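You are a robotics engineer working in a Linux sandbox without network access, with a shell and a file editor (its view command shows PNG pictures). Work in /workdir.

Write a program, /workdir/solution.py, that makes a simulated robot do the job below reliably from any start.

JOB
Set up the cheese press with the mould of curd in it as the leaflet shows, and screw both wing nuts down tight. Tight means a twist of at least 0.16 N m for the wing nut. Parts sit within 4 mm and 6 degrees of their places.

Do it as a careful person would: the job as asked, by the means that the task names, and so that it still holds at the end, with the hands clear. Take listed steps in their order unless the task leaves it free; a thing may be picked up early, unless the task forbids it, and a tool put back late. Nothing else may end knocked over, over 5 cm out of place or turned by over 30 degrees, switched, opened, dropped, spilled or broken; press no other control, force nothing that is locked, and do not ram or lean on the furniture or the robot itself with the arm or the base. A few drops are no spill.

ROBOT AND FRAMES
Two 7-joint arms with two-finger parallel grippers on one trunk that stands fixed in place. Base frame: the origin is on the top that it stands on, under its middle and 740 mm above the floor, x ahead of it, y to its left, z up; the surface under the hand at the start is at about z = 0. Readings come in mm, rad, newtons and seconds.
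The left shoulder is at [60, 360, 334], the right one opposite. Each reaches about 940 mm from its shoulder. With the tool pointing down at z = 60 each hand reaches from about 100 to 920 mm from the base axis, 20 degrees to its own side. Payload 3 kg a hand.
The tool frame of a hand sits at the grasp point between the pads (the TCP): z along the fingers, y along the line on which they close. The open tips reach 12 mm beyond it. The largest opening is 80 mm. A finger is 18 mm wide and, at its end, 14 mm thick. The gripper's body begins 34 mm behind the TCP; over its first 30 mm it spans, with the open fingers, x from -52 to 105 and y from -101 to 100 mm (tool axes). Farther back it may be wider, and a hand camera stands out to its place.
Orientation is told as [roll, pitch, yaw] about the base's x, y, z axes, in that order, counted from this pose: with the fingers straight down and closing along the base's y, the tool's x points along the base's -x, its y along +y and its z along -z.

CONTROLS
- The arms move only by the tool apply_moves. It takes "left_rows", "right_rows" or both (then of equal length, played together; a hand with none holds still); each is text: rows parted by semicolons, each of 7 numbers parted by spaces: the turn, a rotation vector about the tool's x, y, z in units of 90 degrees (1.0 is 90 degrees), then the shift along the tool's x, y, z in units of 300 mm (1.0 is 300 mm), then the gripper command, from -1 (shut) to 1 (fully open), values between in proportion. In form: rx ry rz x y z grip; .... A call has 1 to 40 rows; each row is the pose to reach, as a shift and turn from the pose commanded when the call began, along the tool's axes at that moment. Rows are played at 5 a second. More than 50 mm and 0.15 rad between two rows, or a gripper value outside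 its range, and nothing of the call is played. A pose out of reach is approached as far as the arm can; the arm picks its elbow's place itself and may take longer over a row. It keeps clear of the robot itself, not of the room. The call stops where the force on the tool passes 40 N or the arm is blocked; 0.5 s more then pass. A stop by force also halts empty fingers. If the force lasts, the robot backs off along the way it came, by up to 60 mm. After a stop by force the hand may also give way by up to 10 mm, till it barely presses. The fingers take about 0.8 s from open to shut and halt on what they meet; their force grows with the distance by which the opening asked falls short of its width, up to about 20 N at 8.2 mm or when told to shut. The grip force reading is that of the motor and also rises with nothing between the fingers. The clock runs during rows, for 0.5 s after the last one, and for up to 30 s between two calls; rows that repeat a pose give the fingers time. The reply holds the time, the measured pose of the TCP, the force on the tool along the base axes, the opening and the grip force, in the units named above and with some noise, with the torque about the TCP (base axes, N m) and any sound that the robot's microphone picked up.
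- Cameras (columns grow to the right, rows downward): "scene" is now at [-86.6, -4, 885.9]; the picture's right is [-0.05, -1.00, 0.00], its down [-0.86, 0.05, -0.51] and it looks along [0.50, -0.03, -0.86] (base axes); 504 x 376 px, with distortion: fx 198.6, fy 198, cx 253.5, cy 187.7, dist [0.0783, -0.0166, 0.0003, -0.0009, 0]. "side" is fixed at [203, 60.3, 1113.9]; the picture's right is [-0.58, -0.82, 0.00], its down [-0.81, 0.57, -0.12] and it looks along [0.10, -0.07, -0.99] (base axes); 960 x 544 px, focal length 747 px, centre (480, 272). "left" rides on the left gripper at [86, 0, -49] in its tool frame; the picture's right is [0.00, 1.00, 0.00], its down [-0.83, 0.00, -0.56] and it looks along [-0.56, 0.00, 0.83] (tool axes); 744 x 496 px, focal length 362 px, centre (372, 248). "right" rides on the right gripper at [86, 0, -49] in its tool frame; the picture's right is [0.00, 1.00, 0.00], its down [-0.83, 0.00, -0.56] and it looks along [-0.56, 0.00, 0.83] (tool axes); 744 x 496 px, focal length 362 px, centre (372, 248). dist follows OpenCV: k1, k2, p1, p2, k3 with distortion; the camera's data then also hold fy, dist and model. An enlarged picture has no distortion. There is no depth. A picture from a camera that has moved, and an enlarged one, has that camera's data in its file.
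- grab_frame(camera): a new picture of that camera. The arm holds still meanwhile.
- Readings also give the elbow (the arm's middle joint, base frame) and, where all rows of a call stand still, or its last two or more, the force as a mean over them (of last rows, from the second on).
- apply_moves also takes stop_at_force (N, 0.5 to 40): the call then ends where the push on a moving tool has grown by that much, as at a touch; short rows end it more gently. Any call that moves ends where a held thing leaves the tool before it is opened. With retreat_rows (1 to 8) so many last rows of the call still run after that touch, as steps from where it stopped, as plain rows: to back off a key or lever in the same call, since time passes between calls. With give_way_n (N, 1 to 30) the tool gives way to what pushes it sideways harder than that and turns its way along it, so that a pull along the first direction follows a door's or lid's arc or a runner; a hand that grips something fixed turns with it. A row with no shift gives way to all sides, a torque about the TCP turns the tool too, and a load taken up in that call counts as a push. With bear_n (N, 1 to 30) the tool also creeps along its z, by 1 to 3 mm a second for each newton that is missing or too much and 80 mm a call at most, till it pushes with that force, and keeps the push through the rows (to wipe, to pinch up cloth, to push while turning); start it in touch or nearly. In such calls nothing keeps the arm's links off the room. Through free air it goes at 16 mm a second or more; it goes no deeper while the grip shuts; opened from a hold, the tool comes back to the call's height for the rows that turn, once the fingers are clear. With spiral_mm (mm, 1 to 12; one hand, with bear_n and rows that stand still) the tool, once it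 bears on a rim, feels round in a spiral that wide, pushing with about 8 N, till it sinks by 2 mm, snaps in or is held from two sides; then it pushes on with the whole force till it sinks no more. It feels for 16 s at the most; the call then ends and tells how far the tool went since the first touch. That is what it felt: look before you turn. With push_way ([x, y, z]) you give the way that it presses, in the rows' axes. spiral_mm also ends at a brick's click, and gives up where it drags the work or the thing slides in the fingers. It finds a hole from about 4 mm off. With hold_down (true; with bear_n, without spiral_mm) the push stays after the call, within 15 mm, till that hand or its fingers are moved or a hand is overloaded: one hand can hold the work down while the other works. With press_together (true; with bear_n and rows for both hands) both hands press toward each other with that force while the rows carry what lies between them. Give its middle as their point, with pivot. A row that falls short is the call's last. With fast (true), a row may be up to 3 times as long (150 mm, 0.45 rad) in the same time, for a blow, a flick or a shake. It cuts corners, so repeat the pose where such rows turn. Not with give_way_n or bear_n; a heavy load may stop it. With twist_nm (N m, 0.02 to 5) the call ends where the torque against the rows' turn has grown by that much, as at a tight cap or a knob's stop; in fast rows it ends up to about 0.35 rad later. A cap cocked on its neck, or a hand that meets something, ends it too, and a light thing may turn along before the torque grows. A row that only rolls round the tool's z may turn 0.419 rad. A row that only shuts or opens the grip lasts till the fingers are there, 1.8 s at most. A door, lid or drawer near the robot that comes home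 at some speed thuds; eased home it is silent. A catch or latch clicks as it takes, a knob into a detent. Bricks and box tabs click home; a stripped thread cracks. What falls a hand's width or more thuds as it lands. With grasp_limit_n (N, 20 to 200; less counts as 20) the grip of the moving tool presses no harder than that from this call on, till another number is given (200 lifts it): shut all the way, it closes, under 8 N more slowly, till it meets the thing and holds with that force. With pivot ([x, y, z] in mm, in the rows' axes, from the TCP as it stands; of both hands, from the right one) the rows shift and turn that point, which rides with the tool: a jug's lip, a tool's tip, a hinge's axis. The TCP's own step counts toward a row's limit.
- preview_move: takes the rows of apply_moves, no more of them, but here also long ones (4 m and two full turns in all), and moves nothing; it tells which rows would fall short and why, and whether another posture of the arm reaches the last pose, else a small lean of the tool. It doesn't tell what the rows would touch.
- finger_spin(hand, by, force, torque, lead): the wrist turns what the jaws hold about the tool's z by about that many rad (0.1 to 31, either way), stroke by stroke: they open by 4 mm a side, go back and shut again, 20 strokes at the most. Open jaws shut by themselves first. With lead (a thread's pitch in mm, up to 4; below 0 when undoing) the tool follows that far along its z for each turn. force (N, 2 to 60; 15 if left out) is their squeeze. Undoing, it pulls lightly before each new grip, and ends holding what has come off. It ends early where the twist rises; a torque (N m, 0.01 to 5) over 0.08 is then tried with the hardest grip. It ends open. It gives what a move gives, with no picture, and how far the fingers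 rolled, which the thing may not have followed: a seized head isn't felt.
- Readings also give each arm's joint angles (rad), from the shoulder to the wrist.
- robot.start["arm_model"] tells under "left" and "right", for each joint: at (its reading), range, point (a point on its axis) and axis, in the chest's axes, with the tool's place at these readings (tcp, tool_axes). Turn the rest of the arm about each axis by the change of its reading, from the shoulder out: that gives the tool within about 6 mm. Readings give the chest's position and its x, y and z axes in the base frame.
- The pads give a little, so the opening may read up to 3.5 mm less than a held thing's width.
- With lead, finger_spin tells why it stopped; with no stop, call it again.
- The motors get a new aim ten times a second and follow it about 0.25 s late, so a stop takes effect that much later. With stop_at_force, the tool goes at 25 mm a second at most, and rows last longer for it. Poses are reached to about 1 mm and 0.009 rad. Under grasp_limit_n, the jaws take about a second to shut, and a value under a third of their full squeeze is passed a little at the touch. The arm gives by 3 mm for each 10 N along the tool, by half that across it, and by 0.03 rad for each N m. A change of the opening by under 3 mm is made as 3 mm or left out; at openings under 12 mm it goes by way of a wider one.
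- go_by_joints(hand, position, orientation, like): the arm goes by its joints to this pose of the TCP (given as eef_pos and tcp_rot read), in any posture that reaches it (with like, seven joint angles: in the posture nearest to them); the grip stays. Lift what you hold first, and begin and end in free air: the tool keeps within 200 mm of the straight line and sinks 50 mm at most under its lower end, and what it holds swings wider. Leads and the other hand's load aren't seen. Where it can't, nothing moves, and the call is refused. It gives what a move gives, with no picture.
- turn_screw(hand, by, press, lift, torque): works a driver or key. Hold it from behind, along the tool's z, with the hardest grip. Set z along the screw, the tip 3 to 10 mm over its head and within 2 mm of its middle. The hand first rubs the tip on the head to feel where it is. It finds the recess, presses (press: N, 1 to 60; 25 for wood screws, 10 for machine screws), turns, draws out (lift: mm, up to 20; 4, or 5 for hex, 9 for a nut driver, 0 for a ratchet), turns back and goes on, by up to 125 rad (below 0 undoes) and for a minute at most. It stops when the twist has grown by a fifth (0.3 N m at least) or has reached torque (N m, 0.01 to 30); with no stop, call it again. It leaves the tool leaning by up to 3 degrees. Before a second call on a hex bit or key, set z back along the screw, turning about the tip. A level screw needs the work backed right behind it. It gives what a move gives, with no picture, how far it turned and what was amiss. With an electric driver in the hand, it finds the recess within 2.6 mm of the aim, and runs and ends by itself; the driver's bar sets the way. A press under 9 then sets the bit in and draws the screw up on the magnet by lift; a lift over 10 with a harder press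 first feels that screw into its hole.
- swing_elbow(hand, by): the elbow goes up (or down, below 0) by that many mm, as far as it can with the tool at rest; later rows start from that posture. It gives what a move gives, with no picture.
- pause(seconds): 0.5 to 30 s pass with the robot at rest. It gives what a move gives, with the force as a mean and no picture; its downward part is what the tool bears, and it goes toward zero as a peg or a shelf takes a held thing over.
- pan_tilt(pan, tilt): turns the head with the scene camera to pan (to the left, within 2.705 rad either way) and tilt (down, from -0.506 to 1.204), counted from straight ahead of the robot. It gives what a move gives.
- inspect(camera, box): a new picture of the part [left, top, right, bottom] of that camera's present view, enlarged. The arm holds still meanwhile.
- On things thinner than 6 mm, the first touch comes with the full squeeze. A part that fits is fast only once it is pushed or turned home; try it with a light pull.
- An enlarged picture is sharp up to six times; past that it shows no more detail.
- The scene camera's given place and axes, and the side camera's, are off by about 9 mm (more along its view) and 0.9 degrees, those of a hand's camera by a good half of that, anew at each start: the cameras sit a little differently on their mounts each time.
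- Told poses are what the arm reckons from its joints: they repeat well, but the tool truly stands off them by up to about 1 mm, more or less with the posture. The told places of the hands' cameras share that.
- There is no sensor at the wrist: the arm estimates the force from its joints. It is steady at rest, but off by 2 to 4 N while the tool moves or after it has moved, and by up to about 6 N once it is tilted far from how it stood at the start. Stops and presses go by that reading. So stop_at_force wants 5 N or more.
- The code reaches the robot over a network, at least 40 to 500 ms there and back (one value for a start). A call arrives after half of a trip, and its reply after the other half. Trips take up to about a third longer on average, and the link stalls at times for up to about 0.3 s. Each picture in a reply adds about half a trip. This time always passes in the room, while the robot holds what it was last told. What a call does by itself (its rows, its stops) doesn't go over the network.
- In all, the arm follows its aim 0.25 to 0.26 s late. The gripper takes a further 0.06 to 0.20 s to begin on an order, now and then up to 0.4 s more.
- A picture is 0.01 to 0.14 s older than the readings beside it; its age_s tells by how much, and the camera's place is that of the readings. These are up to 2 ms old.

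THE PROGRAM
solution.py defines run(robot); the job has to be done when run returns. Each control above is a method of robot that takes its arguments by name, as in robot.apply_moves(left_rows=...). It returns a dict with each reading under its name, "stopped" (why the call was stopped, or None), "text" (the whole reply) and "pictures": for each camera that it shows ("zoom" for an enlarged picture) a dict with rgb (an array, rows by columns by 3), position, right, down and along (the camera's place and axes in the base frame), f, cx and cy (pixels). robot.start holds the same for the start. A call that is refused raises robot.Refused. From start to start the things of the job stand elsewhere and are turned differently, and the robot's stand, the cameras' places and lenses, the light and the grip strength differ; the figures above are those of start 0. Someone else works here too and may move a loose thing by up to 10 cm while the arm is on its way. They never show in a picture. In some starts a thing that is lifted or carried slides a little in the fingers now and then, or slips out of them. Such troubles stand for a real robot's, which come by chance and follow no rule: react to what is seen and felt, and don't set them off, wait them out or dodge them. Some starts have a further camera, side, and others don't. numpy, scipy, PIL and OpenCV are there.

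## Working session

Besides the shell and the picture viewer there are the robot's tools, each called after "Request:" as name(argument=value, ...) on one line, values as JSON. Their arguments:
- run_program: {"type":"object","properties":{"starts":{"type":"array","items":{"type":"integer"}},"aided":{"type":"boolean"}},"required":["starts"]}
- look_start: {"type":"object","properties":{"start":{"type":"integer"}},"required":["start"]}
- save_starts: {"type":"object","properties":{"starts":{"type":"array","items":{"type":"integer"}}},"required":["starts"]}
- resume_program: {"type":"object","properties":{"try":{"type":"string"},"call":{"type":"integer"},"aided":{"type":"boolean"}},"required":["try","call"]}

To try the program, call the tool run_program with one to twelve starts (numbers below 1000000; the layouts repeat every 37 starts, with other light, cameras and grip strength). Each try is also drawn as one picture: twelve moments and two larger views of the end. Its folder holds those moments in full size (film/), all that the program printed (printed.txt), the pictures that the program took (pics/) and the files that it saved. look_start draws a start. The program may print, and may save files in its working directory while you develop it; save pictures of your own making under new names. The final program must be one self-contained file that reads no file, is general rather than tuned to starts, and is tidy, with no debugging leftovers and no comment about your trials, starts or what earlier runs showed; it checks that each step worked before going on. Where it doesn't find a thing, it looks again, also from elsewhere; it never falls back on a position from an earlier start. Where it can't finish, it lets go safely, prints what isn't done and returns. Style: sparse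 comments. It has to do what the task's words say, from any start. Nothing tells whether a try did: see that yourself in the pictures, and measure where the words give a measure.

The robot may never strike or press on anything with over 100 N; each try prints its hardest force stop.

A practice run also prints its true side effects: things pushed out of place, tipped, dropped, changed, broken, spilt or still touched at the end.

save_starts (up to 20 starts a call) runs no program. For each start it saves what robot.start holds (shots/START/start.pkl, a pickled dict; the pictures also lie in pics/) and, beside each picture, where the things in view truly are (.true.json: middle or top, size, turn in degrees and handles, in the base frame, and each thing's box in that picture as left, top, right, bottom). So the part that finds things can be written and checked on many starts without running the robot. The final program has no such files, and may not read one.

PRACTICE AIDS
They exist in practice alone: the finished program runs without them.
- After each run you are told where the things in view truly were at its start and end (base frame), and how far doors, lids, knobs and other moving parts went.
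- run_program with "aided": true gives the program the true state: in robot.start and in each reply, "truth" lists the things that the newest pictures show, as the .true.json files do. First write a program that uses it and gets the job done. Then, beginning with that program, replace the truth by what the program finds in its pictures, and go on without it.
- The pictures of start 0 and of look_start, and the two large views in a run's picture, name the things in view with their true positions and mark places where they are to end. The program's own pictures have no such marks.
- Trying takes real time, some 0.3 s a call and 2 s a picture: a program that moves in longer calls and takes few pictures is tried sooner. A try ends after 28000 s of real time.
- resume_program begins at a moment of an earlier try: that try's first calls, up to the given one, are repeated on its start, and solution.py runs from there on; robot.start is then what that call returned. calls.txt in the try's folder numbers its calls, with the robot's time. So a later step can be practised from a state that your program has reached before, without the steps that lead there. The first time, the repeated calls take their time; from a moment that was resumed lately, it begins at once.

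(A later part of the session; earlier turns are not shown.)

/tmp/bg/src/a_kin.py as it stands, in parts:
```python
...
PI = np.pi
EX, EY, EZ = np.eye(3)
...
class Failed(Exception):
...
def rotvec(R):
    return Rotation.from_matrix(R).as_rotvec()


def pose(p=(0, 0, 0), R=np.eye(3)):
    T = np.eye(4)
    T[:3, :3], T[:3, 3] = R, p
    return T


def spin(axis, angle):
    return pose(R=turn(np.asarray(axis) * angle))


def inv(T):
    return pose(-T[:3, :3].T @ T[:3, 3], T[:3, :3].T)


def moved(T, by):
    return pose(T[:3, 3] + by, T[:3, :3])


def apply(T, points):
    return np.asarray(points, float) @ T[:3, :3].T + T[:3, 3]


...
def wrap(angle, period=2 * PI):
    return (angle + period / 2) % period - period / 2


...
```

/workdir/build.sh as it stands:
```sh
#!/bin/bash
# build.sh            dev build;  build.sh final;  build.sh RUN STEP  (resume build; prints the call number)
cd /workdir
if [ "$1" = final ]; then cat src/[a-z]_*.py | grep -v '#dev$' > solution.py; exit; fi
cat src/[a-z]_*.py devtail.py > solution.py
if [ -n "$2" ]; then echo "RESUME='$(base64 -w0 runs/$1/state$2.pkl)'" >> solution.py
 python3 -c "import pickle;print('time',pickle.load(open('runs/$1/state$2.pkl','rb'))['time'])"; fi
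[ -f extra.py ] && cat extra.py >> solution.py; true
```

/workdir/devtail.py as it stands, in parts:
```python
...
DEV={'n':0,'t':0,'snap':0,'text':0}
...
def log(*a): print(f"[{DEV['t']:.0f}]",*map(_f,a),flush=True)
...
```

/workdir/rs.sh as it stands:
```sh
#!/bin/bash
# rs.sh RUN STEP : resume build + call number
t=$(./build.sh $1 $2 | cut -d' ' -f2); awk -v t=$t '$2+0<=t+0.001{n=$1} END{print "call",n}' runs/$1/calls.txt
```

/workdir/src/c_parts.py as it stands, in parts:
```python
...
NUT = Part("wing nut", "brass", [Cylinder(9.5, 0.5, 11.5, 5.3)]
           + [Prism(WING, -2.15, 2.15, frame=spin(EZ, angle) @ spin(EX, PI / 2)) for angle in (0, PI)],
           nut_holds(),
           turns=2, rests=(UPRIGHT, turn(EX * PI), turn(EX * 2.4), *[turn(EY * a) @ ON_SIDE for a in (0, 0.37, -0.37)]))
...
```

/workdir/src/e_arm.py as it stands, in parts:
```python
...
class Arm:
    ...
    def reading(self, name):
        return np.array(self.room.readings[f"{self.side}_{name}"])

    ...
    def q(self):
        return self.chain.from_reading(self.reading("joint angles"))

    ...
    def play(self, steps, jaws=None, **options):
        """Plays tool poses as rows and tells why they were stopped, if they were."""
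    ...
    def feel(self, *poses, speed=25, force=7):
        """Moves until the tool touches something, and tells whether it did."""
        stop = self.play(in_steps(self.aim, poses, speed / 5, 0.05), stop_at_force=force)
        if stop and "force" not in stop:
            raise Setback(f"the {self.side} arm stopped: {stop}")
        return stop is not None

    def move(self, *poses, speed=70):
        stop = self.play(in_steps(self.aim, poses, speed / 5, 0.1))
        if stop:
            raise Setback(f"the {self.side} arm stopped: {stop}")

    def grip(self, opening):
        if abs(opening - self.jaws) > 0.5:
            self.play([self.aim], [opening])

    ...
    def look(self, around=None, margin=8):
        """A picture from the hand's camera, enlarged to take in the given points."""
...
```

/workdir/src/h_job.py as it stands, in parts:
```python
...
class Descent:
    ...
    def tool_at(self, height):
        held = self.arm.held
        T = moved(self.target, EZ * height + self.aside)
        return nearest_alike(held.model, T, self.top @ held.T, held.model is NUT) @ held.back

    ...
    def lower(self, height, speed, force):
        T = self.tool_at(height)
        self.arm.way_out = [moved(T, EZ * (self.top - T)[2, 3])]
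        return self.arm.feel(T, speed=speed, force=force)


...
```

```bash
cd /workdir; cat > extra.py <<'EOF'

def show(arm,tag,reply=None):
    r=arm.room
    log(tag,'p',apply(r.frame.back,arm.T[:3,3]),'tilt',np.degrees(arm.T[:2,2]),'q7',arm.q[6],'F',arm.reading('wrist_force'),'M',np.round(arm.reading('wrist_torque'),3).tolist(),'open',arm.opening,arm.reading('grip_force'))
def dev_hook(job,arm,seat,L):
    if seat.part is not NUT: return
    d=L['descent']; show(arm,'above'); log('held',arm.held.T[:3,3],arm.held.T[:3,2])
    arm.move(d.tool_at(seat.entry+4),speed=30)
    t=d.lower(seat.entry-10,6,5); show(arm,'touch'); log(t,d.height-seat.entry)
    log(arm.room.readings['text'])
    T=arm.aim; axis=pose(apply(T,arm.held.T[:3,3]))
    steps=[axis@spin(EZ,-a)@inv(axis)@T for a in np.linspace(0,PI+.2,24)[1:]]
    for k in range(0,23,6):
        s=arm.play(steps[k:k+6],bear_n=4); show(arm,f'stroke {s}')
    log(arm.room.readings['text'])
    arm.aim=arm.T
    t=arm.feel(moved(arm.aim,EZ*4),speed=5,force=5); show(arm,f'pull {t}')
    log(arm.room.readings['text'])
    arm.look()
    raise Failed('exp')
EOF
./rs.sh 028_start0 13
```

```text
call 537
```

Request:
resume_program(try="028_start0", call=537)

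```text
start 0: the program crashed; ended at 754 s after 35 calls; force stops 0; side effects: press nut1 is still touched; picture: runs/029_start0/film.png
truly, at the start (base frame, mm): cheese press frame middle [318.0, 40.0, 135.0], turned -90.0 degrees; whey dish middle [305.0, 325.0, 24.0], turned -90.0 degrees; drain plate middle [462.0, 325.0, 23.0], turned -90.0 degrees; mould of curd middle [472.0, -225.0, 55.0], turned -90.0 degrees; round follower middle [285.0, -220.0, 26.0], turned -90.0 degrees; pusher block middle [442.0, -374.0, 40.0], turned 29.0 degrees; wooden press bar middle [380.0, 208.0, 31.0], turned 0.0 degrees; metal top bar middle [380.0, -128.0, 26.0], turned 0.0 degrees; thick washer middle [260.0, -320.0, 24.0], turned -90.0 degrees; thick washer middle [366.0, -320.0, 24.0], turned -90.0 degrees; pressure spring middle [194.0, 180.0, 16.0], turned -24.0 degrees; thick washer middle [313.0, -320.0, 24.0], turned -90.0 degrees; thick washer middle [419.0, -320.0, 24.0], turned -90.0 degrees; pressure spring middle [336.0, 449.0, 28.0], turned -32.0 degrees; wing nut middle [420.0, 427.0, 24.0], turned -90.0 degrees; wing nut middle [490.0, 427.0, 24.0], turned -90.0 degrees
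truly, at the end (base frame, mm): cheese press frame middle [318.0, 40.0, 135.0], turned -90.0 degrees; whey dish middle [317.0, 41.0, 55.0], turned -102.0 degrees; drain plate middle [317.0, 41.0, 59.0], turned -90.0 degrees; mould of curd middle [318.0, 42.0, 98.0], turned -120.0 degrees; round follower middle [317.0, 43.0, 125.0], turned -16.0 degrees; pusher block middle [317.0, 44.0, 148.0], turned -178.0 degrees; wooden press bar middle [318.0, 41.0, 185.0], turned -90.0 degrees; metal top bar middle [380.0, -128.0, 26.0], turned 0.0 degrees; thick washer middle [318.0, -56.0, 236.0], turned -27.0 degrees; pressure spring middle [318.0, 135.0, 217.0], turned -17.0 degrees; thick washer middle [317.0, 135.0, 236.0], turned -158.0 degrees; thick washer middle [318.0, 135.0, 197.0], turned -113.0 degrees; pressure spring middle [319.0, -54.0, 217.0], turned 166.0 degrees; wing nut middle [420.0, 427.0, 24.0], turned -90.0 degrees; wing nut middle [318.0, 135.0, 268.0], turned 34.0 degrees; work board middle [380.0, 40.0, 11.0], turned -90.0 degrees
left_elbow: [24.0, 475.1, 638.0]
right_eef_pos: [311.0, -644.9, 510.4]
right_tcp_rot: [0.002, 0.002, -0.852]
right_wrist_force: [0.0, 0.3, 0.5]
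right_wrist_torque: [-0.02, -0.14, 0.07]
right_opening: 41.6
right_grip_force: 0.1
right_joint angles: [-0.819, -0.55, -0.023, 2.15, -0.01, 1.541, 0.016]
right_elbow: [-6.0, -292.0, 647.0]
left joints allow a turn about the tool's z of: [1.047, -6.283]
chest position: [-0.1, -0.1, 334.0]
chest axes: [[1.0, 0.0, 0.0001], [0.0, 1.0, 0.0], [-0.0001, 0.0, 1.0]]
head pan, tilt: [-0.054, 1.042]
[754]   stop apply_moves the force on the tool changed by as much as was as [-1.9 -2.   3.1]
[754] pull True p [ 96.07   0.89 264.92] tilt [-0.24 -0.16] q7 3.24 F [-1.9 -2.   3.1] M [0.09, 0.38, 0.04] open 49.50 20.1
[754] time: 754.3
left_eef_pos: [317.8, 135.4, 276.6]
left_tcp_rot: [0.005, 0.0, 2.152]
left_wrist_force: [-1.9, -2.0, 3.1]
left_wrist_torque: [0.09, 0.38, 0.04]
left_opening: 49.5
left_grip_force: 20.1
left_joint angles: [1.038, -0.611, -0.332, 2.777, -0.222, 0.962, -3.239]
left_elbow: [24.0, 475.1, 638.0]
right_eef_pos: [311.0, -644.8, 510.4]
right_tcp_rot: [0.002, 0.002, -0.852]
right_wrist_force: [0.0, 0.4, 0.5]
right_wrist_torque: [-0.03, -0.14, 0.07]
right_opening: 41.6
right_grip_force: 0.0
right_joint angles: [-0.819, -0.548, -0.023, 2.15, -0.01, 1.541, 0.016]
right_elbow: [-6.0, -292.0, 647.0]
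left joints allow a turn about the tool's z of: [1.047, -6.283]
chest position: [-0.1, -0.1, 334.0]
chest axes: [[1.0, 0.0, 0.0], [0.0, 1.0, 0.0], [0.0, 0.0, 1.0]]
head pan, tilt: [-0.054, 1.042]
stopped in row 5 (left hand): the force on the tool changed by as much as was asked; the commanded pose now lies on the row's line, as far along as the tool got
Traceback (most recent call last):
  File "solution.py", line 1930, in run
    dev_job(robot).run()  #dev
    ~~~~~~~~~~~~~~~~~~^^
  File "solution.py", line 1926, in run
    self.do_step(index)
    ~~~~~~~~~~~~^^^^^^^
  File "solution.py", line 1912, in do_step
    return self.install(way.arm, seat)
           ~~~~~~~~~~~~^^^^^^^^^^^^^^^
  File "solution.py", line 1874, in install
    dev_hook(self, arm, seat, locals())  #dev
    ~~~~~~~~^^^^^^^^^^^^^^^^^^^^^^^^^^^
  File "solution.py", line 1996, in dev_hook
    raise Failed('exp')
<run_path>.Failed: exp
```

```bash
cd /workdir; grep -E '^\[|^stopped|allow' runs/029_start0/printed.txt | cut -c1-260; grep -vE '^\[|^(left|right)_|^chest|^head' runs/029_start0/printed.txt | head -20; tail -12 runs/029_start0/calls.txt | cut -c1-120
```

```text
[712] === STEP 13 wing nut
[718]   s1 locate 0.65/95 0.62
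[720]   s2 locate 0.63/101 0.59
[722]   s3 locate 0.66/101 0.62
[726]   s4 locate 0.63/93 0.59
[728] pick wing nut left [490.87 427.5   24.46] tilt 0.00 pitch 0.00
[730] opening 49.50 49.50
[734]   s5 hold 0.58/87 0.58 [-0.2   0.63 -0.28  0.47 -0.09 -0.03]
[737]   s6 press 0.43/528 [-0.57 -0.18 -0.   -0.   -0.   -0.06]
[740]   s7 hold 0.62/87 0.62 [ 0.1  -0.02 -0.03 -0.07 -0.17 -0.04]
[740]   s8 guide 0.44/266 [-0.1   0.66  1.19  0.    0.    0.  ]
[743]   s9 hold 0.61/87 0.61 [ 0.02 -0.01 -0.01 -0.06 -0.07 -0.07]
[743] above p [ 94.58   0.41 278.02] tilt [0.08 0.49] q7 0.26 F [ 2.3 -0.3  0.9] M [0.12, 0.49, -0.06] open 49.50 20.0
[743] held [ 0.13  0.53 19.56] [ 0.01  0.01 -1.  ]
[746]   stop apply_moves the force on the tool changed by as much as was as [ 0.8 -0.4  1.2]
[746] touch p [ 95.17   0.29 265.42] tilt [0.08 0.49] q7 0.26 F [ 0.8 -0.4  1.2] M [0.17, 0.26, -0.1] open 49.50 20.0
[746] True -0.33
[746] time: 745.8
left joints allow a turn about the tool's z of: [4.363, -2.967]
stopped in row 5 (left hand): the force on the tool changed by as much as was asked; the commanded pose now lies on the row's line, as far along as the tool got
[748] stroke None p [ 95.07   0.79 265.22] tilt [0.31 0.26] q7 1.03 F [ 0.4 -3.5  4.2] M [0.14, 0.18, 0.12] open 49.50 20.4
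[749] stroke None p [ 95.27   1.29 265.12] tilt [ 0.37 -0.23] q7 1.81 F [-1.2 -4.1  4.2] M [0.17, 0.58, -0.03] open 49.50 20.1
[751] stroke None p [ 95.77   1.29 264.92] tilt [ 0.12 -0.45] q7 2.59 F [-2.6 -6.2  2.8] M [0.22, 0.37, 0.05] open 49.50 20.6
[753] stroke None p [ 96.07   0.59 264.92] tilt [-0.27 -0.32] q7 3.24 F [-3.9 -1.7  6. ] M [0.11, 0.35, 0.06] open 49.50 19.9
[753] time: 752.8
left joints allow a turn about the tool's z of: [1.047, -6.283]
[754]   stop apply_moves the force on the tool changed by as much as was as [-1.9 -2.   3.1]
[754] pull True p [ 96.07   0.89 264.92] tilt [-0.24 -0.16] q7 3.24 F [-1.9 -2.   3.1] M [0.09, 0.38, 0.04] open 49.50 20.1
[754] time: 754.3
left joints allow a turn about the tool's z of: [1.047, -6.283]
stopped in row 5 (left hand): the force on the tool changed by as much as was asked; the commanded pose now lies on the row's line, as far along as the tool got
left joints allow a turn about the tool's z of: [4.363, -2.967]
stopped in row 5 (left hand): the force on the tool changed by as much as was asked; the commanded pose now lies on the row's line, as far along as the tool got
left joints allow a turn about the tool's z of: [1.047, -6.283]
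left joints allow a turn about the tool's z of: [1.047, -6.283]
stopped in row 5 (left hand): the force on the tool changed by as much as was asked; the commanded pose now lies on the row's line, as far along as the tool got
Traceback (most recent call last):
  File "solution.py", line 1930, in run
    dev_job(robot).run()  #dev
    ~~~~~~~~~~~~~~~~~~^^
  File "solution.py", line 1926, in run
    self.do_step(index)
    ~~~~~~~~~~~~^^^^^^^
  File "solution.py", line 1912, in do_step
    return self.install(way.arm, seat)
           ~~~~~~~~~~~~^^^^^^^^^^^^^^^
  File "solution.py", line 1874, in install
561 740.2 s inspect
562 741.7 s apply_moves
563 743.0 s apply_moves
564 743.1 s inspect
565 744.2 s apply_moves
566 745.8 s apply_moves
567 747.6 s apply_moves
568 749.3 s apply_moves
569 751.2 s apply_moves
570 752.8 s apply_moves
571 754.3 s apply_moves
572 754.4 s grab_frame
```

```bash
cd /workdir; ls runs/028_start0 | tr '\n' ' ' | cut -c1-400; echo; grep -n -A32 'STEP 10' runs/028_start0/printed.txt | cut -c1-200
```

```text
calls.txt film film.png pics printed.txt s001.jpg s002.jpg s003.jpg s004.jpg s005.jpg s006.jpg s007.jpg s008.jpg s009.jpg s010.jpg s011.jpg s012.jpg s013.jpg s014.jpg s015.jpg s016.jpg s017.jpg s018.jpg s019.jpg s020.jpg s021.jpg s022.jpg s023.jpg s024.jpg s025.jpg s026.jpg s027.jpg s028.jpg s029.jpg s030.jpg s031.jpg s032.jpg s033.jpg s034.jpg s035.jpg s036.jpg s037.jpg s038.jpg s039.jpg s040.jpg

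37:[558] === STEP 10 metal bar
38-[567]   posture right [-0.77 -0.02  0.58 -2.31 -0.13  1.91  0.35] got [-0.71 -0.02  0.52 -2.31 -0.13  1.91  0.35]
39-[569]   s23 locate 0.78/81 0.41
40-[571]   s24 locate 0.75/108 0.43
41-[573]   s25 locate 0.76/112 0.40
42-[577]   s26 locate 0.82/67 0.38
43-[579] pick metal bar right [ 379.92 -128.46   25.28] tilt 0.00 pitch 28.00
44-[582] opening 27.70 28
45-[585]   s27 hold 0.74/52 0.74 [ 0.5   0.44  0.08 -0.07 -0.32  0.28]
46-[589]   posture right [-0.67  0.49  1.61 -1.49 -0.64  1.12  0.25] got [-0.67  0.44  1.56 -1.49 -0.6   1.14  0.21]
47-[590]   s28 press 0.40/117 [-0.62 -1.08  0.    0.   -0.   -0.45]
48-[598]   s29 hold 0.56/55 0.56 [-0.29  1.11  0.06  0.54 -0.11 -0.58]
49-[598]   s30 guide 0.49/290 [ 0.13 -0.35  0.1   0.   -0.    0.51]
50-[602]   s31 hold 0.66/55 0.51 [-1.89 -1.18  4.53 -0.76  2.24  0.43]
51-[607] entry 0 [0. 0. 0.] -13.77 False
52-[607]   s32 hold 0.62/55 0.62 [-0.01  0.07  0.07 -0.01  0.27 -0.05]
53-[610]   stop apply_moves the force on the tool changed by as much as was as [0.6 0.6 1.4]
54-[610] height metal bar -1.40 entry 23.32 drop -0.00
55-[615]   s33 seated 0.70/133 0.48 [ 0.47  0.13 -2.4  -0.03 -0.08 -0.  ]
56-[615] === STEP 11 washer
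57-[629]   s34 locate 0.81/86 0.78
58-[631]   s35 locate 0.84/86 0.81
59-[632]   s36 locate 0.85/86 0.83
60-[636]   s37 locate 0.87/85 0.84
61-[639] pick washer left [ 313.3  -319.65   24.74] tilt 0.00 pitch 0.00
62-[641] opening 22.40 24
63-[644]   s38 hold 0.74/62 0.74 [ 0.28  0.59  0.06 -0.05 -0.34  0.  ]
64-[648]   posture left [-0.08 -0.13 -0.8  -2.22 -0.12  2.07  0.48] got [-0.14 -0.12 -0.74 -2.21 -0.1   2.06  0.46]
65-[650]   posture left [ 0.22 -0.68 -0.82 -2.62 -0.54  2.04  1.38] got [ 0.17 -0.65 -0.78 -2.62 -0.5   2.06  1.34]
66-[650]   s39 press 0.58/403 [ 0.66  0.04 -0.   -0.   -0.    0.56]
67-[653]   s40 hold 0.65/62 0.65 [ 0.03  0.02 -0.01 -0.01 -0.16  0.  ]
68-[653]   s41 guide 0.56/309 [-0.2   0.1   0.64  0.   -0.   -0.  ]
69-[656]   s42 hold 0.65/62 0.65 [ 0.01 -0.01  0.   -0.03 -0.04 -0.  ]
```

View /workdir/runs/029_start0/film.png

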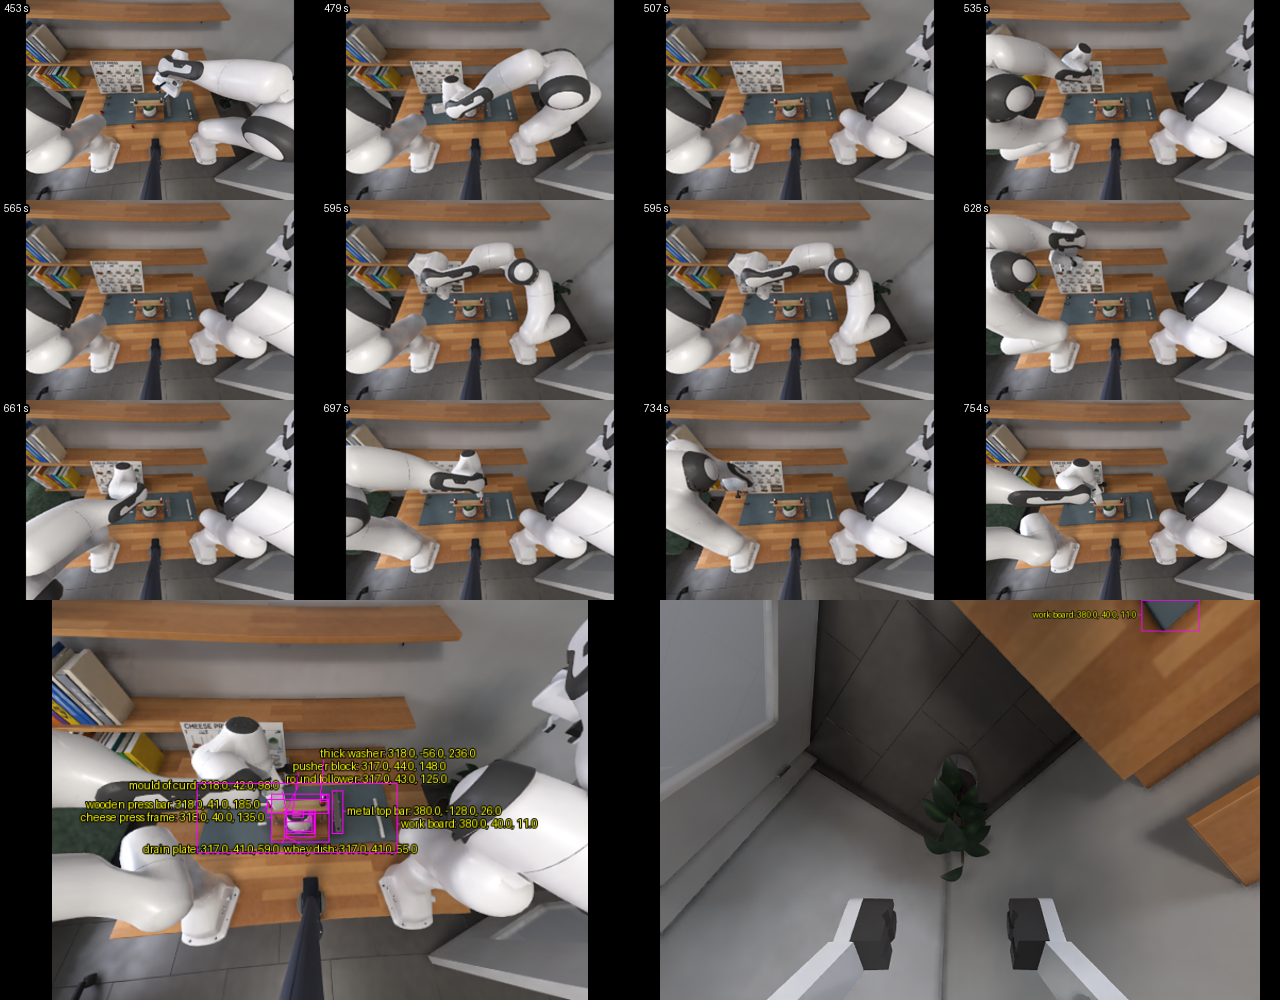

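View /workdir/runs/028_start0/film.png

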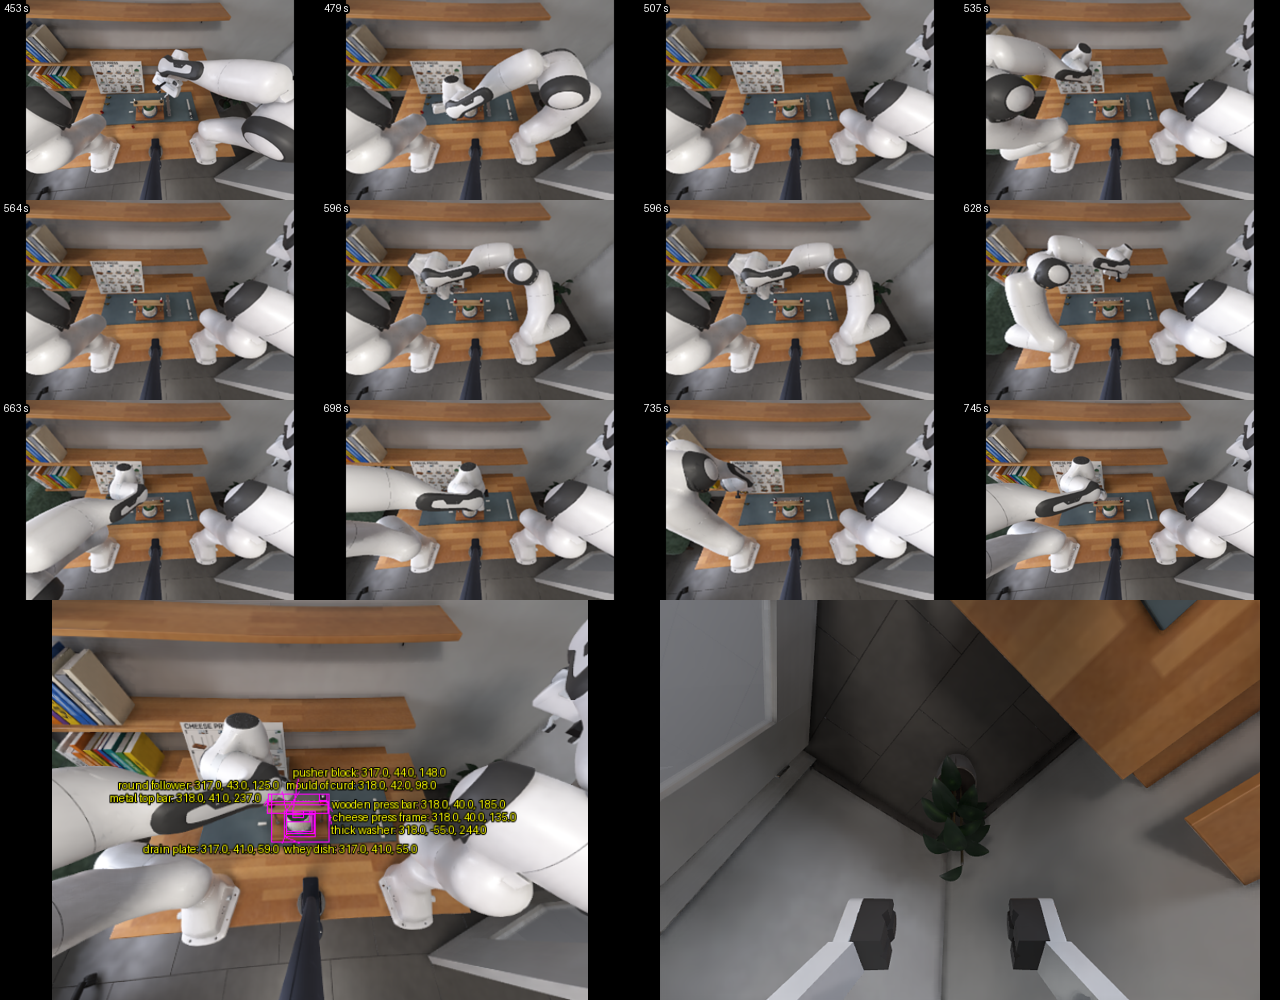

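```bash
cd /workdir; diff <(cut -c1-60 runs/028_start0/calls.txt) <(cut -c1-60 runs/029_start0/calls.txt) | head -20; sed -n '408,440p' runs/028_start0/calls.txt | cut -c1-100; head -3 runs/029_start0/calls.txt
```

```text
399,451c399,451
< 399 552.4 s apply_moves
< 400 553.4 s apply_moves
< 401 554.1 s apply_moves
< 402 556.7 s apply_moves
< 403 556.7 s inspect
< 404 558.1 s apply_moves
< 405 558.2 s inspect
< 406 560.3 s go_by_joints
< 407 562.7 s go_by_joints
< 408 564.4 s apply_moves
< 409 566.9 s go_by_joints
< 410 568.6 s go_by_joints
< 411 568.7 s grab_frame
< 412 570.9 s apply_moves
< 413 570.9 s grab_frame
< 414 572.6 s apply_moves
< 415 572.6 s inspect
< 416 574.1 s apply_moves
< 417 576.7 s apply_moves
408 564.4 s apply_moves
409 566.9 s go_by_joints
410 568.6 s go_by_joints
411 568.7 s grab_frame
412 570.9 s apply_moves
413 570.9 s grab_frame
414 572.6 s apply_moves
415 572.6 s inspect
416 574.1 s apply_moves
417 576.7 s apply_moves
418 576.7 s grab_frame
419 579.2 s apply_moves
420 580.9 s apply_moves
421 581.6 s apply_moves
422 583.4 s apply_moves
423 585.2 s apply_moves
424 585.2 s grab_frame
425 587.0 s go_by_joints
426 588.6 s go_by_joints
427 590.3 s go_by_joints
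428 590.3 s grab_frame
429 591.1 s apply_moves
430 591.2 s inspect
431 593.2 s apply_moves
432 593.2 s inspect
433 595.6 s apply_moves
434 595.7 s inspect
435 597.7 s apply_moves
436 597.7 s inspect
437 597.8 s grab_frame
438 600.7 s apply_moves
439 602.1 s apply_moves
440 602.1 s grab_frame
1 2.2 s apply_moves
2 3.5 s apply_moves
3 5.3 s go_by_joints
```

```bash
cd /workdir; sed -n 96,195p src/a_kin.py | grep -n -E "low|high|range" ; cat > extra.py <<'EOF'

def show(arm,tag,reply=None):
    r=arm.room
    log(tag,'p',apply(r.frame.back,arm.T[:3,3]),'tilt',np.degrees(arm.T[:2,2]),'q7',arm.q[6],'F',arm.reading('wrist_force'),'Mz',arm.reading('wrist_torque')[2],'open',arm.opening)
def about(T,a,dz=0): return moved(T@spin(EZ,a),-EZ*dz)
def dev_hook(job,arm,seat,L):
    if seat.part is not NUT: return
    d=L['descent']; log(arm.chain.low,arm.chain.high)
    arm.move(d.tool_at(seat.entry+4),speed=30)
    t=d.lower(seat.entry-10,6,5); show(arm,'touch')
    T0=arm.aim
    s=arm.play([about(T0,a) for a in np.linspace(0,PI+.3,14)[1:]]+[about(T0,PI+.3)]*2,bear_n=4); show(arm,f'stroke {s}')
    arm.aim=T1=arm.T
    t=arm.feel(moved(arm.aim,EZ*4),speed=5,force=9); show(arm,f'pull {t}')
    arm.move(moved(T1,EZ*.6)); show(arm,'back')
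    arm.held=None
    for k in range(4):
        r=job.room.robot.finger_spin(hand=arm.side,by=25,lead=1.5,torque=.3); job.room.readings={**job.room.readings,**r}; DEV['t']=r['time']
        show(arm,'spin'); log([l for l in r['text'].split('\n') if not l.startswith(('left_','right_','chest','head','time'))],[k for k in r if not k.startswith(('left_','right_'))])
        if r.get('stopped'): break
    arm.aim=arm.T; arm.jaws=arm.opening
    arm.look()
    arm.move(moved(arm.aim,EZ*40)); arm.look()
    raise SystemExit
EOF
./rs.sh 028_start0 13
```

```text
29:        ends = self.from_reading(np.array(model["range"]).T)
30:        self.low, self.high = ends.min(0), ends.max(0)
41:        for i in range(7):
50:        return np.minimum(q - self.low, self.high - q).min(-1)
55:        last = np.arange(self.low[6] + slack, self.high[6] - slack, step)
64:        i, j = np.nonzero((abs(c) < 1) & (abs(v[..., 2]) < vx) & (q4 > self.low[3] + slack))
71:            lower = (link_step(3, q4) @ link_step(4, q5) @ link_step(5, q6))[:, :3, :3]
72:            R = T6[:, :3, :3] @ lower.transpose(0, 2, 1)
87:    def follow(self, q, tools, shares=(1 / 3, 1 / 2, 1, 1)):
call 537
```

Request:
resume_program(try="028_start0", call=537)

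```text
start 0: the program ran to its end; ended at 877 s after 37 calls; force stops 0; side effects: none; picture: runs/030_start0/film.png
truly, at the start (base frame, mm): cheese press frame middle [318.0, 40.0, 135.0], turned -90.0 degrees; whey dish middle [305.0, 325.0, 24.0], turned -90.0 degrees; drain plate middle [462.0, 325.0, 23.0], turned -90.0 degrees; mould of curd middle [472.0, -225.0, 55.0], turned -90.0 degrees; round follower middle [285.0, -220.0, 26.0], turned -90.0 degrees; pusher block middle [442.0, -374.0, 40.0], turned 29.0 degrees; wooden press bar middle [380.0, 208.0, 31.0], turned 0.0 degrees; metal top bar middle [380.0, -128.0, 26.0], turned 0.0 degrees; thick washer middle [260.0, -320.0, 24.0], turned -90.0 degrees; thick washer middle [366.0, -320.0, 24.0], turned -90.0 degrees; pressure spring middle [194.0, 180.0, 16.0], turned -24.0 degrees; thick washer middle [313.0, -320.0, 24.0], turned -90.0 degrees; thick washer middle [419.0, -320.0, 24.0], turned -90.0 degrees; pressure spring middle [336.0, 449.0, 28.0], turned -32.0 degrees; wing nut middle [420.0, 427.0, 24.0], turned -90.0 degrees; wing nut middle [490.0, 427.0, 24.0], turned -90.0 degrees
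truly, at the end (base frame, mm): cheese press frame middle [318.0, 40.0, 135.0], turned -90.0 degrees; whey dish middle [317.0, 41.0, 55.0], turned -102.0 degrees; drain plate middle [317.0, 41.0, 59.0], turned -90.0 degrees; mould of curd middle [318.0, 42.0, 98.0], turned -120.0 degrees; round follower middle [317.0, 43.0, 125.0], turned -16.0 degrees; pusher block middle [317.0, 44.0, 148.0], turned -178.0 degrees; wooden press bar middle [318.0, 41.0, 185.0], turned -90.0 degrees; metal top bar middle [380.0, -128.0, 26.0], turned 0.0 degrees; thick washer middle [318.0, -56.0, 236.0], turned -27.0 degrees; thick washer middle [317.0, -55.0, 197.0], turned -110.0 degrees; pressure spring middle [318.0, 135.0, 217.0], turned -17.0 degrees; thick washer middle [318.0, 135.0, 236.0], turned -158.0 degrees; thick washer middle [318.0, 135.0, 197.0], turned -113.0 degrees; pressure spring middle [318.0, -54.0, 217.0], turned 166.0 degrees; wing nut middle [420.0, 427.0, 24.0], turned -90.0 degrees; wing nut middle [318.0, 135.0, 262.0], turned -130.0 degrees
[712] === STEP 13 wing nut
[718]   s1 locate 0.64/95 0.61
[720]   s2 locate 0.63/101 0.59
[722]   s3 locate 0.66/101 0.61
[726]   s4 locate 0.64/93 0.59
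[728] pick wing nut left [490.86 427.49  24.53] tilt 0.00 pitch 0.00
[730] opening 49.50 49.50
[734]   s5 hold 0.54/87 0.54 [-0.07  0.65  0.08  0.4   0.   -0.16]
[737]   s6 press 0.44/530 [-0.79  0.11 -0.   -0.   -0.   -0.07]
[740]   s7 hold 0.59/87 0.59 [-0.07 -0.04  0.07 -0.09 -0.23  0.02]
[740]   s8 guide 0.48/269 [ 0.12  0.37  1.05 -0.    0.    0.  ]
[743]   s9 hold 0.58/87 0.58 [-0.06 -0.01  0.05 -0.01 -0.12 -0.05]
[743] [-2.86 -1.73 -2.86 -3.04 -2.86  0.02 -2.08] [ 2.86  1.73  2.86 -0.1   2.86  3.72  3.65]
[746]   stop apply_moves the force on the tool changed by as much as was as [2.1 0.3 1.3]
[746] touch p [ 94.87   0.2  265.42] tilt [0.   0.41] q7 0.26 F [2.1 0.3 1.3] Mz -0.09 open 49.50
[749] stroke None p [ 95.47   0.6  264.32] tilt [0.04 0.67] q7 3.32 F [ 2.4 -0.6  0.5] Mz 0.03 open 49.50
[751]   stop apply_moves the force on the tool changed by as much as was as [ 2.5 -0.5 -0.7]
[751] pull True p [ 95.47   0.6  264.32] tilt [-0.01  0.64] q7 3.32 F [ 2.5 -0.5 -0.7] Mz 0.03 open 49.50
[752] back p [ 95.47   0.6  264.32] tilt [-0.01  0.64] q7 3.32 F [ 3.  -0.9 -2.7] Mz 0.03 open 49.50
[814] spin p [ 94.37   0.69 260.42] tilt [0.18 0.78] q7 3.64 F [ 1.2 -1.4  0.6] Mz -0.14 open 74.60
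[814] ['fingers rolled: 16.406', 'strokes: 6'] ['stopped', 'text', 'time', 'chest position', 'chest axes', 'head pan, tilt', 'fingers rolled', 'strokes', 'pictures']
[876] spin p [ 95.16   0.48 253.52] tilt [-0.25  0.88] q7 1.92 F [0.2 0.2 0.7] Mz 0.16 open 18.20
[876] ['fingers rolled: 11.257', 'strokes: 5', 'stopped: the grip shut on nothing'] ['stopped', 'text', 'time', 'chest position', 'chest axes', 'head pan, tilt', 'fingers rolled', 'strokes', 'pictures']
```

```bash
cd /workdir; cat > extra.py <<'EOF'

def show(arm,tag,reply=None):
    r=arm.room
    log(tag,'p',apply(r.frame.back,arm.T[:3,3]),'q7',arm.q[6],'F',arm.reading('wrist_force'),'Mz',arm.reading('wrist_torque')[2],'open',arm.opening)
def about(T,a,dz=0): return moved(T@spin(EZ,a),-EZ*dz)
def dev_hook(job,arm,seat,L):
    if seat.part is not NUT: return
    d=L['descent']
    arm.move(d.tool_at(seat.entry+4),speed=30)
    T0=d.tool_at(seat.entry)
    t=d.lower(seat.entry-10,6,5); show(arm,'touch')
    T0=pose((*T0[:2,3],arm.T[2,3]),T0[:3,:3])
    s=arm.play([about(T0,a) for a in np.linspace(0,PI,14)[1:]]+[about(T0,PI)]*2,bear_n=4); show(arm,f'stroke {s}')
    arm.aim=arm.T; arm.held=None; a=PI; z=T0[2,3]-arm.T[2,3]; total=PI
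    def at(a,z): return about(T0,a,z)
    arm.move(at(a,z))
    for k in range(40):
        arm.grip(64)
        arm.play([at(b,z) for b in np.linspace(a,a-PI,9)[1:]]); a-=PI
        arm.grip(0)
        t0=DEV['t']; s=arm.play([at(a+b,z+b*.75/PI) for b in np.linspace(0,PI,10)[1:]],twist_nm=.2)
        da=wrap(rotvec((inv(at(a,z))@arm.T)[:3,:3])[2]-PI/2)+PI/2
        show(arm,f'{k} {DEV["t"]-t0:.1f}s da {da:.2f} {s}')
        if s: a+=da; z+=da*.75/PI; break
        a+=PI; z+=.75
    log([l for l in arm.room.readings['text'].split('\n') if not l.startswith(('left_','right_','chest','head','time'))])
    for k in range(30):
        if a>PI:
            arm.grip(64); arm.play([at(b,z) for b in np.linspace(a,a-PI,9)[1:]]); a-=PI; arm.grip(0); show(arm,'regrip')
        a+=.1; z+=.1*.75/PI
        s=arm.play([at(a,z)]*3); show(arm,f'+{k} {s}')
        if abs(arm.reading('wrist_torque')[2])>.9: break
    arm.grip(64)
    arm.move(moved(arm.aim,EZ*40)); arm.look()
    raise SystemExit
EOF
./rs.sh 028_start0 13
```

```text
call 537
```

Request:
resume_program(try="028_start0", call=537)

```text
start 0: the program ran to its end; ended at 809 s after 75 calls; force stops 0; side effects: none; picture: runs/031_start0/film.png
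truly, at the start (base frame, mm): cheese press frame middle [318.0, 40.0, 135.0], turned -90.0 degrees; whey dish middle [305.0, 325.0, 24.0], turned -90.0 degrees; drain plate middle [462.0, 325.0, 23.0], turned -90.0 degrees; mould of curd middle [472.0, -225.0, 55.0], turned -90.0 degrees; round follower middle [285.0, -220.0, 26.0], turned -90.0 degrees; pusher block middle [442.0, -374.0, 40.0], turned 29.0 degrees; wooden press bar middle [380.0, 208.0, 31.0], turned 0.0 degrees; metal top bar middle [380.0, -128.0, 26.0], turned 0.0 degrees; thick washer middle [260.0, -320.0, 24.0], turned -90.0 degrees; thick washer middle [366.0, -320.0, 24.0], turned -90.0 degrees; pressure spring middle [194.0, 180.0, 16.0], turned -24.0 degrees; thick washer middle [313.0, -320.0, 24.0], turned -90.0 degrees; thick washer middle [419.0, -320.0, 24.0], turned -90.0 degrees; pressure spring middle [336.0, 449.0, 28.0], turned -32.0 degrees; wing nut middle [420.0, 427.0, 24.0], turned -90.0 degrees; wing nut middle [490.0, 427.0, 24.0], turned -90.0 degrees
truly, at the end (base frame, mm): cheese press frame middle [318.0, 41.0, 135.0], turned -90.0 degrees; whey dish middle [318.0, 41.0, 55.0], turned -103.0 degrees; drain plate middle [318.0, 42.0, 59.0], turned -90.0 degrees; mould of curd middle [318.0, 43.0, 98.0], turned -120.0 degrees; round follower middle [318.0, 44.0, 125.0], turned -16.0 degrees; pusher block middle [317.0, 45.0, 148.0], turned -178.0 degrees; wooden press bar middle [318.0, 41.0, 185.0], turned -90.0 degrees; metal top bar middle [380.0, -128.0, 26.0], turned 0.0 degrees; thick washer middle [318.0, -55.0, 236.0], turned -27.0 degrees; thick washer middle [318.0, -54.0, 197.0], turned -110.0 degrees; pressure spring middle [319.0, 136.0, 217.0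], turned -17.0 degrees; thick washer middle [318.0, 136.0, 236.0], turned -159.0 degrees; thick washer middle [318.0, 136.0, 197.0], turned -113.0 degrees; pressure spring middle [319.0, -54.0, 217.0], turned 166.0 degrees; wing nut middle [420.0, 427.0, 24.0], turned -90.0 degrees; wing nut middle [319.0, 136.0, 267.0], turned 7.0 degrees
  0.6] Mz -0.15 open 49.50
[770] +2 None p [ 94.19   0.62 262.12] q7 1.18 F [ 1.3 -5.7 -0.1] Mz -0.10 open 49.50
[771] +3 None p [ 94.4    0.52 262.42] q7 1.26 F [ 2.4 -5.5  1.2] Mz 0.05 open 49.50
[772] +4 None p [ 94.5    0.62 262.42] q7 1.36 F [ 0.4 -5.2  0.4] Mz 0.00 open 49.50
[773] +5 None p [ 94.6    0.62 262.32] q7 1.44 F [-2.5 -3.8  0.7] Mz -0.09 open 49.50
[774] +6 None p [ 94.69   0.82 262.32] q7 1.53 F [-3.   0.1 -0.5] Mz -0.04 open 49.50
[775] +7 None p [ 94.79   0.72 262.32] q7 1.62 F [-2.2  0.3 -0.5] Mz -0.07 open 49.50
[777] +8 None p [ 94.89   0.72 262.32] q7 1.71 F [-0.5 -0.3  1.3] Mz -0.05 open 49.50
[778] +9 None p [ 95.09   1.52 262.01] q7 1.80 F [-3.8 -0.7 -0.4] Mz 0.10 open 49.50
[779] +10 None p [ 95.29   1.62 262.01] q7 1.89 F [-2.3 -0.6 -0.2] Mz 0.05 open 49.50
[780] +11 None p [ 95.39   1.62 261.91] q7 1.98 F [-3.1  2.6  0.2] Mz 0.10 open 49.50
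[781] +12 None p [ 95.59   1.72 261.91] q7 2.07 F [-2.3 -1.6 -1.2] Mz 0.08 open 49.50
[782] +13 None p [ 95.79   1.22 262.21] q7 2.16 F [-1.7  3.  -1.9] Mz -0.04 open 49.50
[784] +14 None p [ 95.89   1.22 262.21] q7 2.25 F [-0.2  3.6 -0.1] Mz 0.04 open 49.50
[785] +15 None p [ 96.09   1.02 262.11] q7 2.34 F [-1.1  3.6  0.5] Mz 0.11 open 49.50
[786] +16 None p [ 96.29   0.82 262.11] q7 2.43 F [ 0.3  3.8 -0.4] Mz 0.12 open 49.50
[787] +17 None p [ 96.59   0.92 261.91] q7 2.52 F [-1.3  5.4  0.4] Mz 0.07 open 49.50
[788] +18 None p [ 96.69   0.92 261.91] q7 2.61 F [-2.1  2.8  0. ] Mz 0.07 open 49.50
[789] +19 None p [ 96.89   0.82 261.91] q7 2.70 F [0.2 0.4 1.3] Mz 0.05 open 49.50
[790] +20 None p [ 96.99   0.72 261.81] q7 2.79 F [-0.6  6.3  1.4] Mz 0.05 open 49.50
[792] +21 None p [ 96.8    0.52 262.01] q7 2.88 F [ 2.5  6.6 -0.8] Mz 0.04 open 49.50
[793] +22 None p [ 97.1    0.52 261.91] q7 2.96 F [ 2.3  5.  -0.2] Mz 0.00 open 49.50
[794] +23 None p [ 97.1    0.42 261.91] q7 3.05 F [ 2.   6.8 -1.3] Mz 0.02 open 49.50
[799] regrip p [ 96.2   -0.17 263.82] q7 0.24 F [2.3 2.9 1.1] Mz -0.01 open 49.50
[800] +24 None p [ 96.1   -0.17 263.82] q7 0.33 F [2.4 3.1 0.4] Mz -0.03 open 49.50
[801] +25 None p [ 96.1   -0.17 263.82] q7 0.42 F [0.4 1.4 1.8] Mz -0.05 open 49.50
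[802] +26 None p [ 96.1   -0.07 263.82] q7 0.51 F [1.  2.4 0.5] Mz -0.10 open 49.50
[804] +27 None p [ 96.1   -0.07 263.82] q7 0.59 F [1.7 3.2 1.5] Mz 0.03 open 49.50
[805] +28 None p [ 96.    -0.07 263.72] q7 0.68 F [0.7 3.9 0.3] Mz 0.00 open 49.50
[806] +29 None p [ 96.    -0.07 263.72] q7 0.77 F [ 2.5  4.  -0.8] Mz 0.04 open 49.50
```

```bash
cd /workdir; sed -n 11,24p runs/031_start0/printed.txt | cut -c1-330; tail -22 runs/030_start0/printed.txt | grep -c . ; ls runs/030_start0/pics | tail -3
```

```text
[740]   s8 guide 0.50/264 [-0.06  0.52  0.67 -0.    0.    0.  ]
[743]   s9 hold 0.59/87 0.59 [-0.01 -0.    0.02 -0.02 -0.11 -0.03]
[746]   stop apply_moves the force on the tool changed by as much as was as [ 2.1 -0.2  1.6]
[746] touch p [ 95.     0.53 265.22] q7 0.26 F [ 2.1 -0.2  1.6] Mz -0.04 open 49.50
[750] stroke None p [ 95.8    1.23 264.11] q7 3.06 F [-0.9  4.9  3.6] Mz -0.02 open 49.50
[759] 0 3.2s da 3.14 None p [ 96.4   -0.18 262.92] q7 3.06 F [-1.   8.2  1.7] Mz -0.02 open 49.50
[766]   stop apply_moves the torque grew by the amount asked; the commanded [ 2.2 -0.5 -0.6] [-0.55 -0.57 -0.18 -2.77 -0.11  2.2   0.91]
[766] 1 1.3s da 0.76 stopped in row 4 (left hand): the torque grew by the amount asked; the commanded pose is now the measured one p [ 94.1    0.12 262.22] q7 0.91 F [ 2.2 -0.5 -0.6] Mz -0.18 open 49.50
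[766] ["left joints allow a turn about the tool's z of: [3.665, -3.665]", 'stopped in row 4 (left hand): the torque grew by the amount asked; the commanded pose is now the measured one']
[767] +0 None p [ 94.1    0.32 262.22] q7 1.00 F [ 2.4 -4.6  0.5] Mz -0.20 open 49.50
[768] +1 None p [ 94.1    0.42 262.22] q7 1.08 F [ 1.1 -4.7  0.6] Mz -0.15 open 49.50
[770] +2 None p [ 94.19   0.62 262.12] q7 1.18 F [ 1.3 -5.7 -0.1] Mz -0.10 open 49.50
[771] +3 None p [ 94.4    0.52 262.42] q7 1.26 F [ 2.4 -5.5  1.2] Mz 0.05 open 49.50
[772] +4 None p [ 94.5    0.62 262.42] q7 1.36 F [ 0.4 -5.2  0.4] Mz 0.00 open 49.50
22
626_left.png
628_left.json
628_left.png
```

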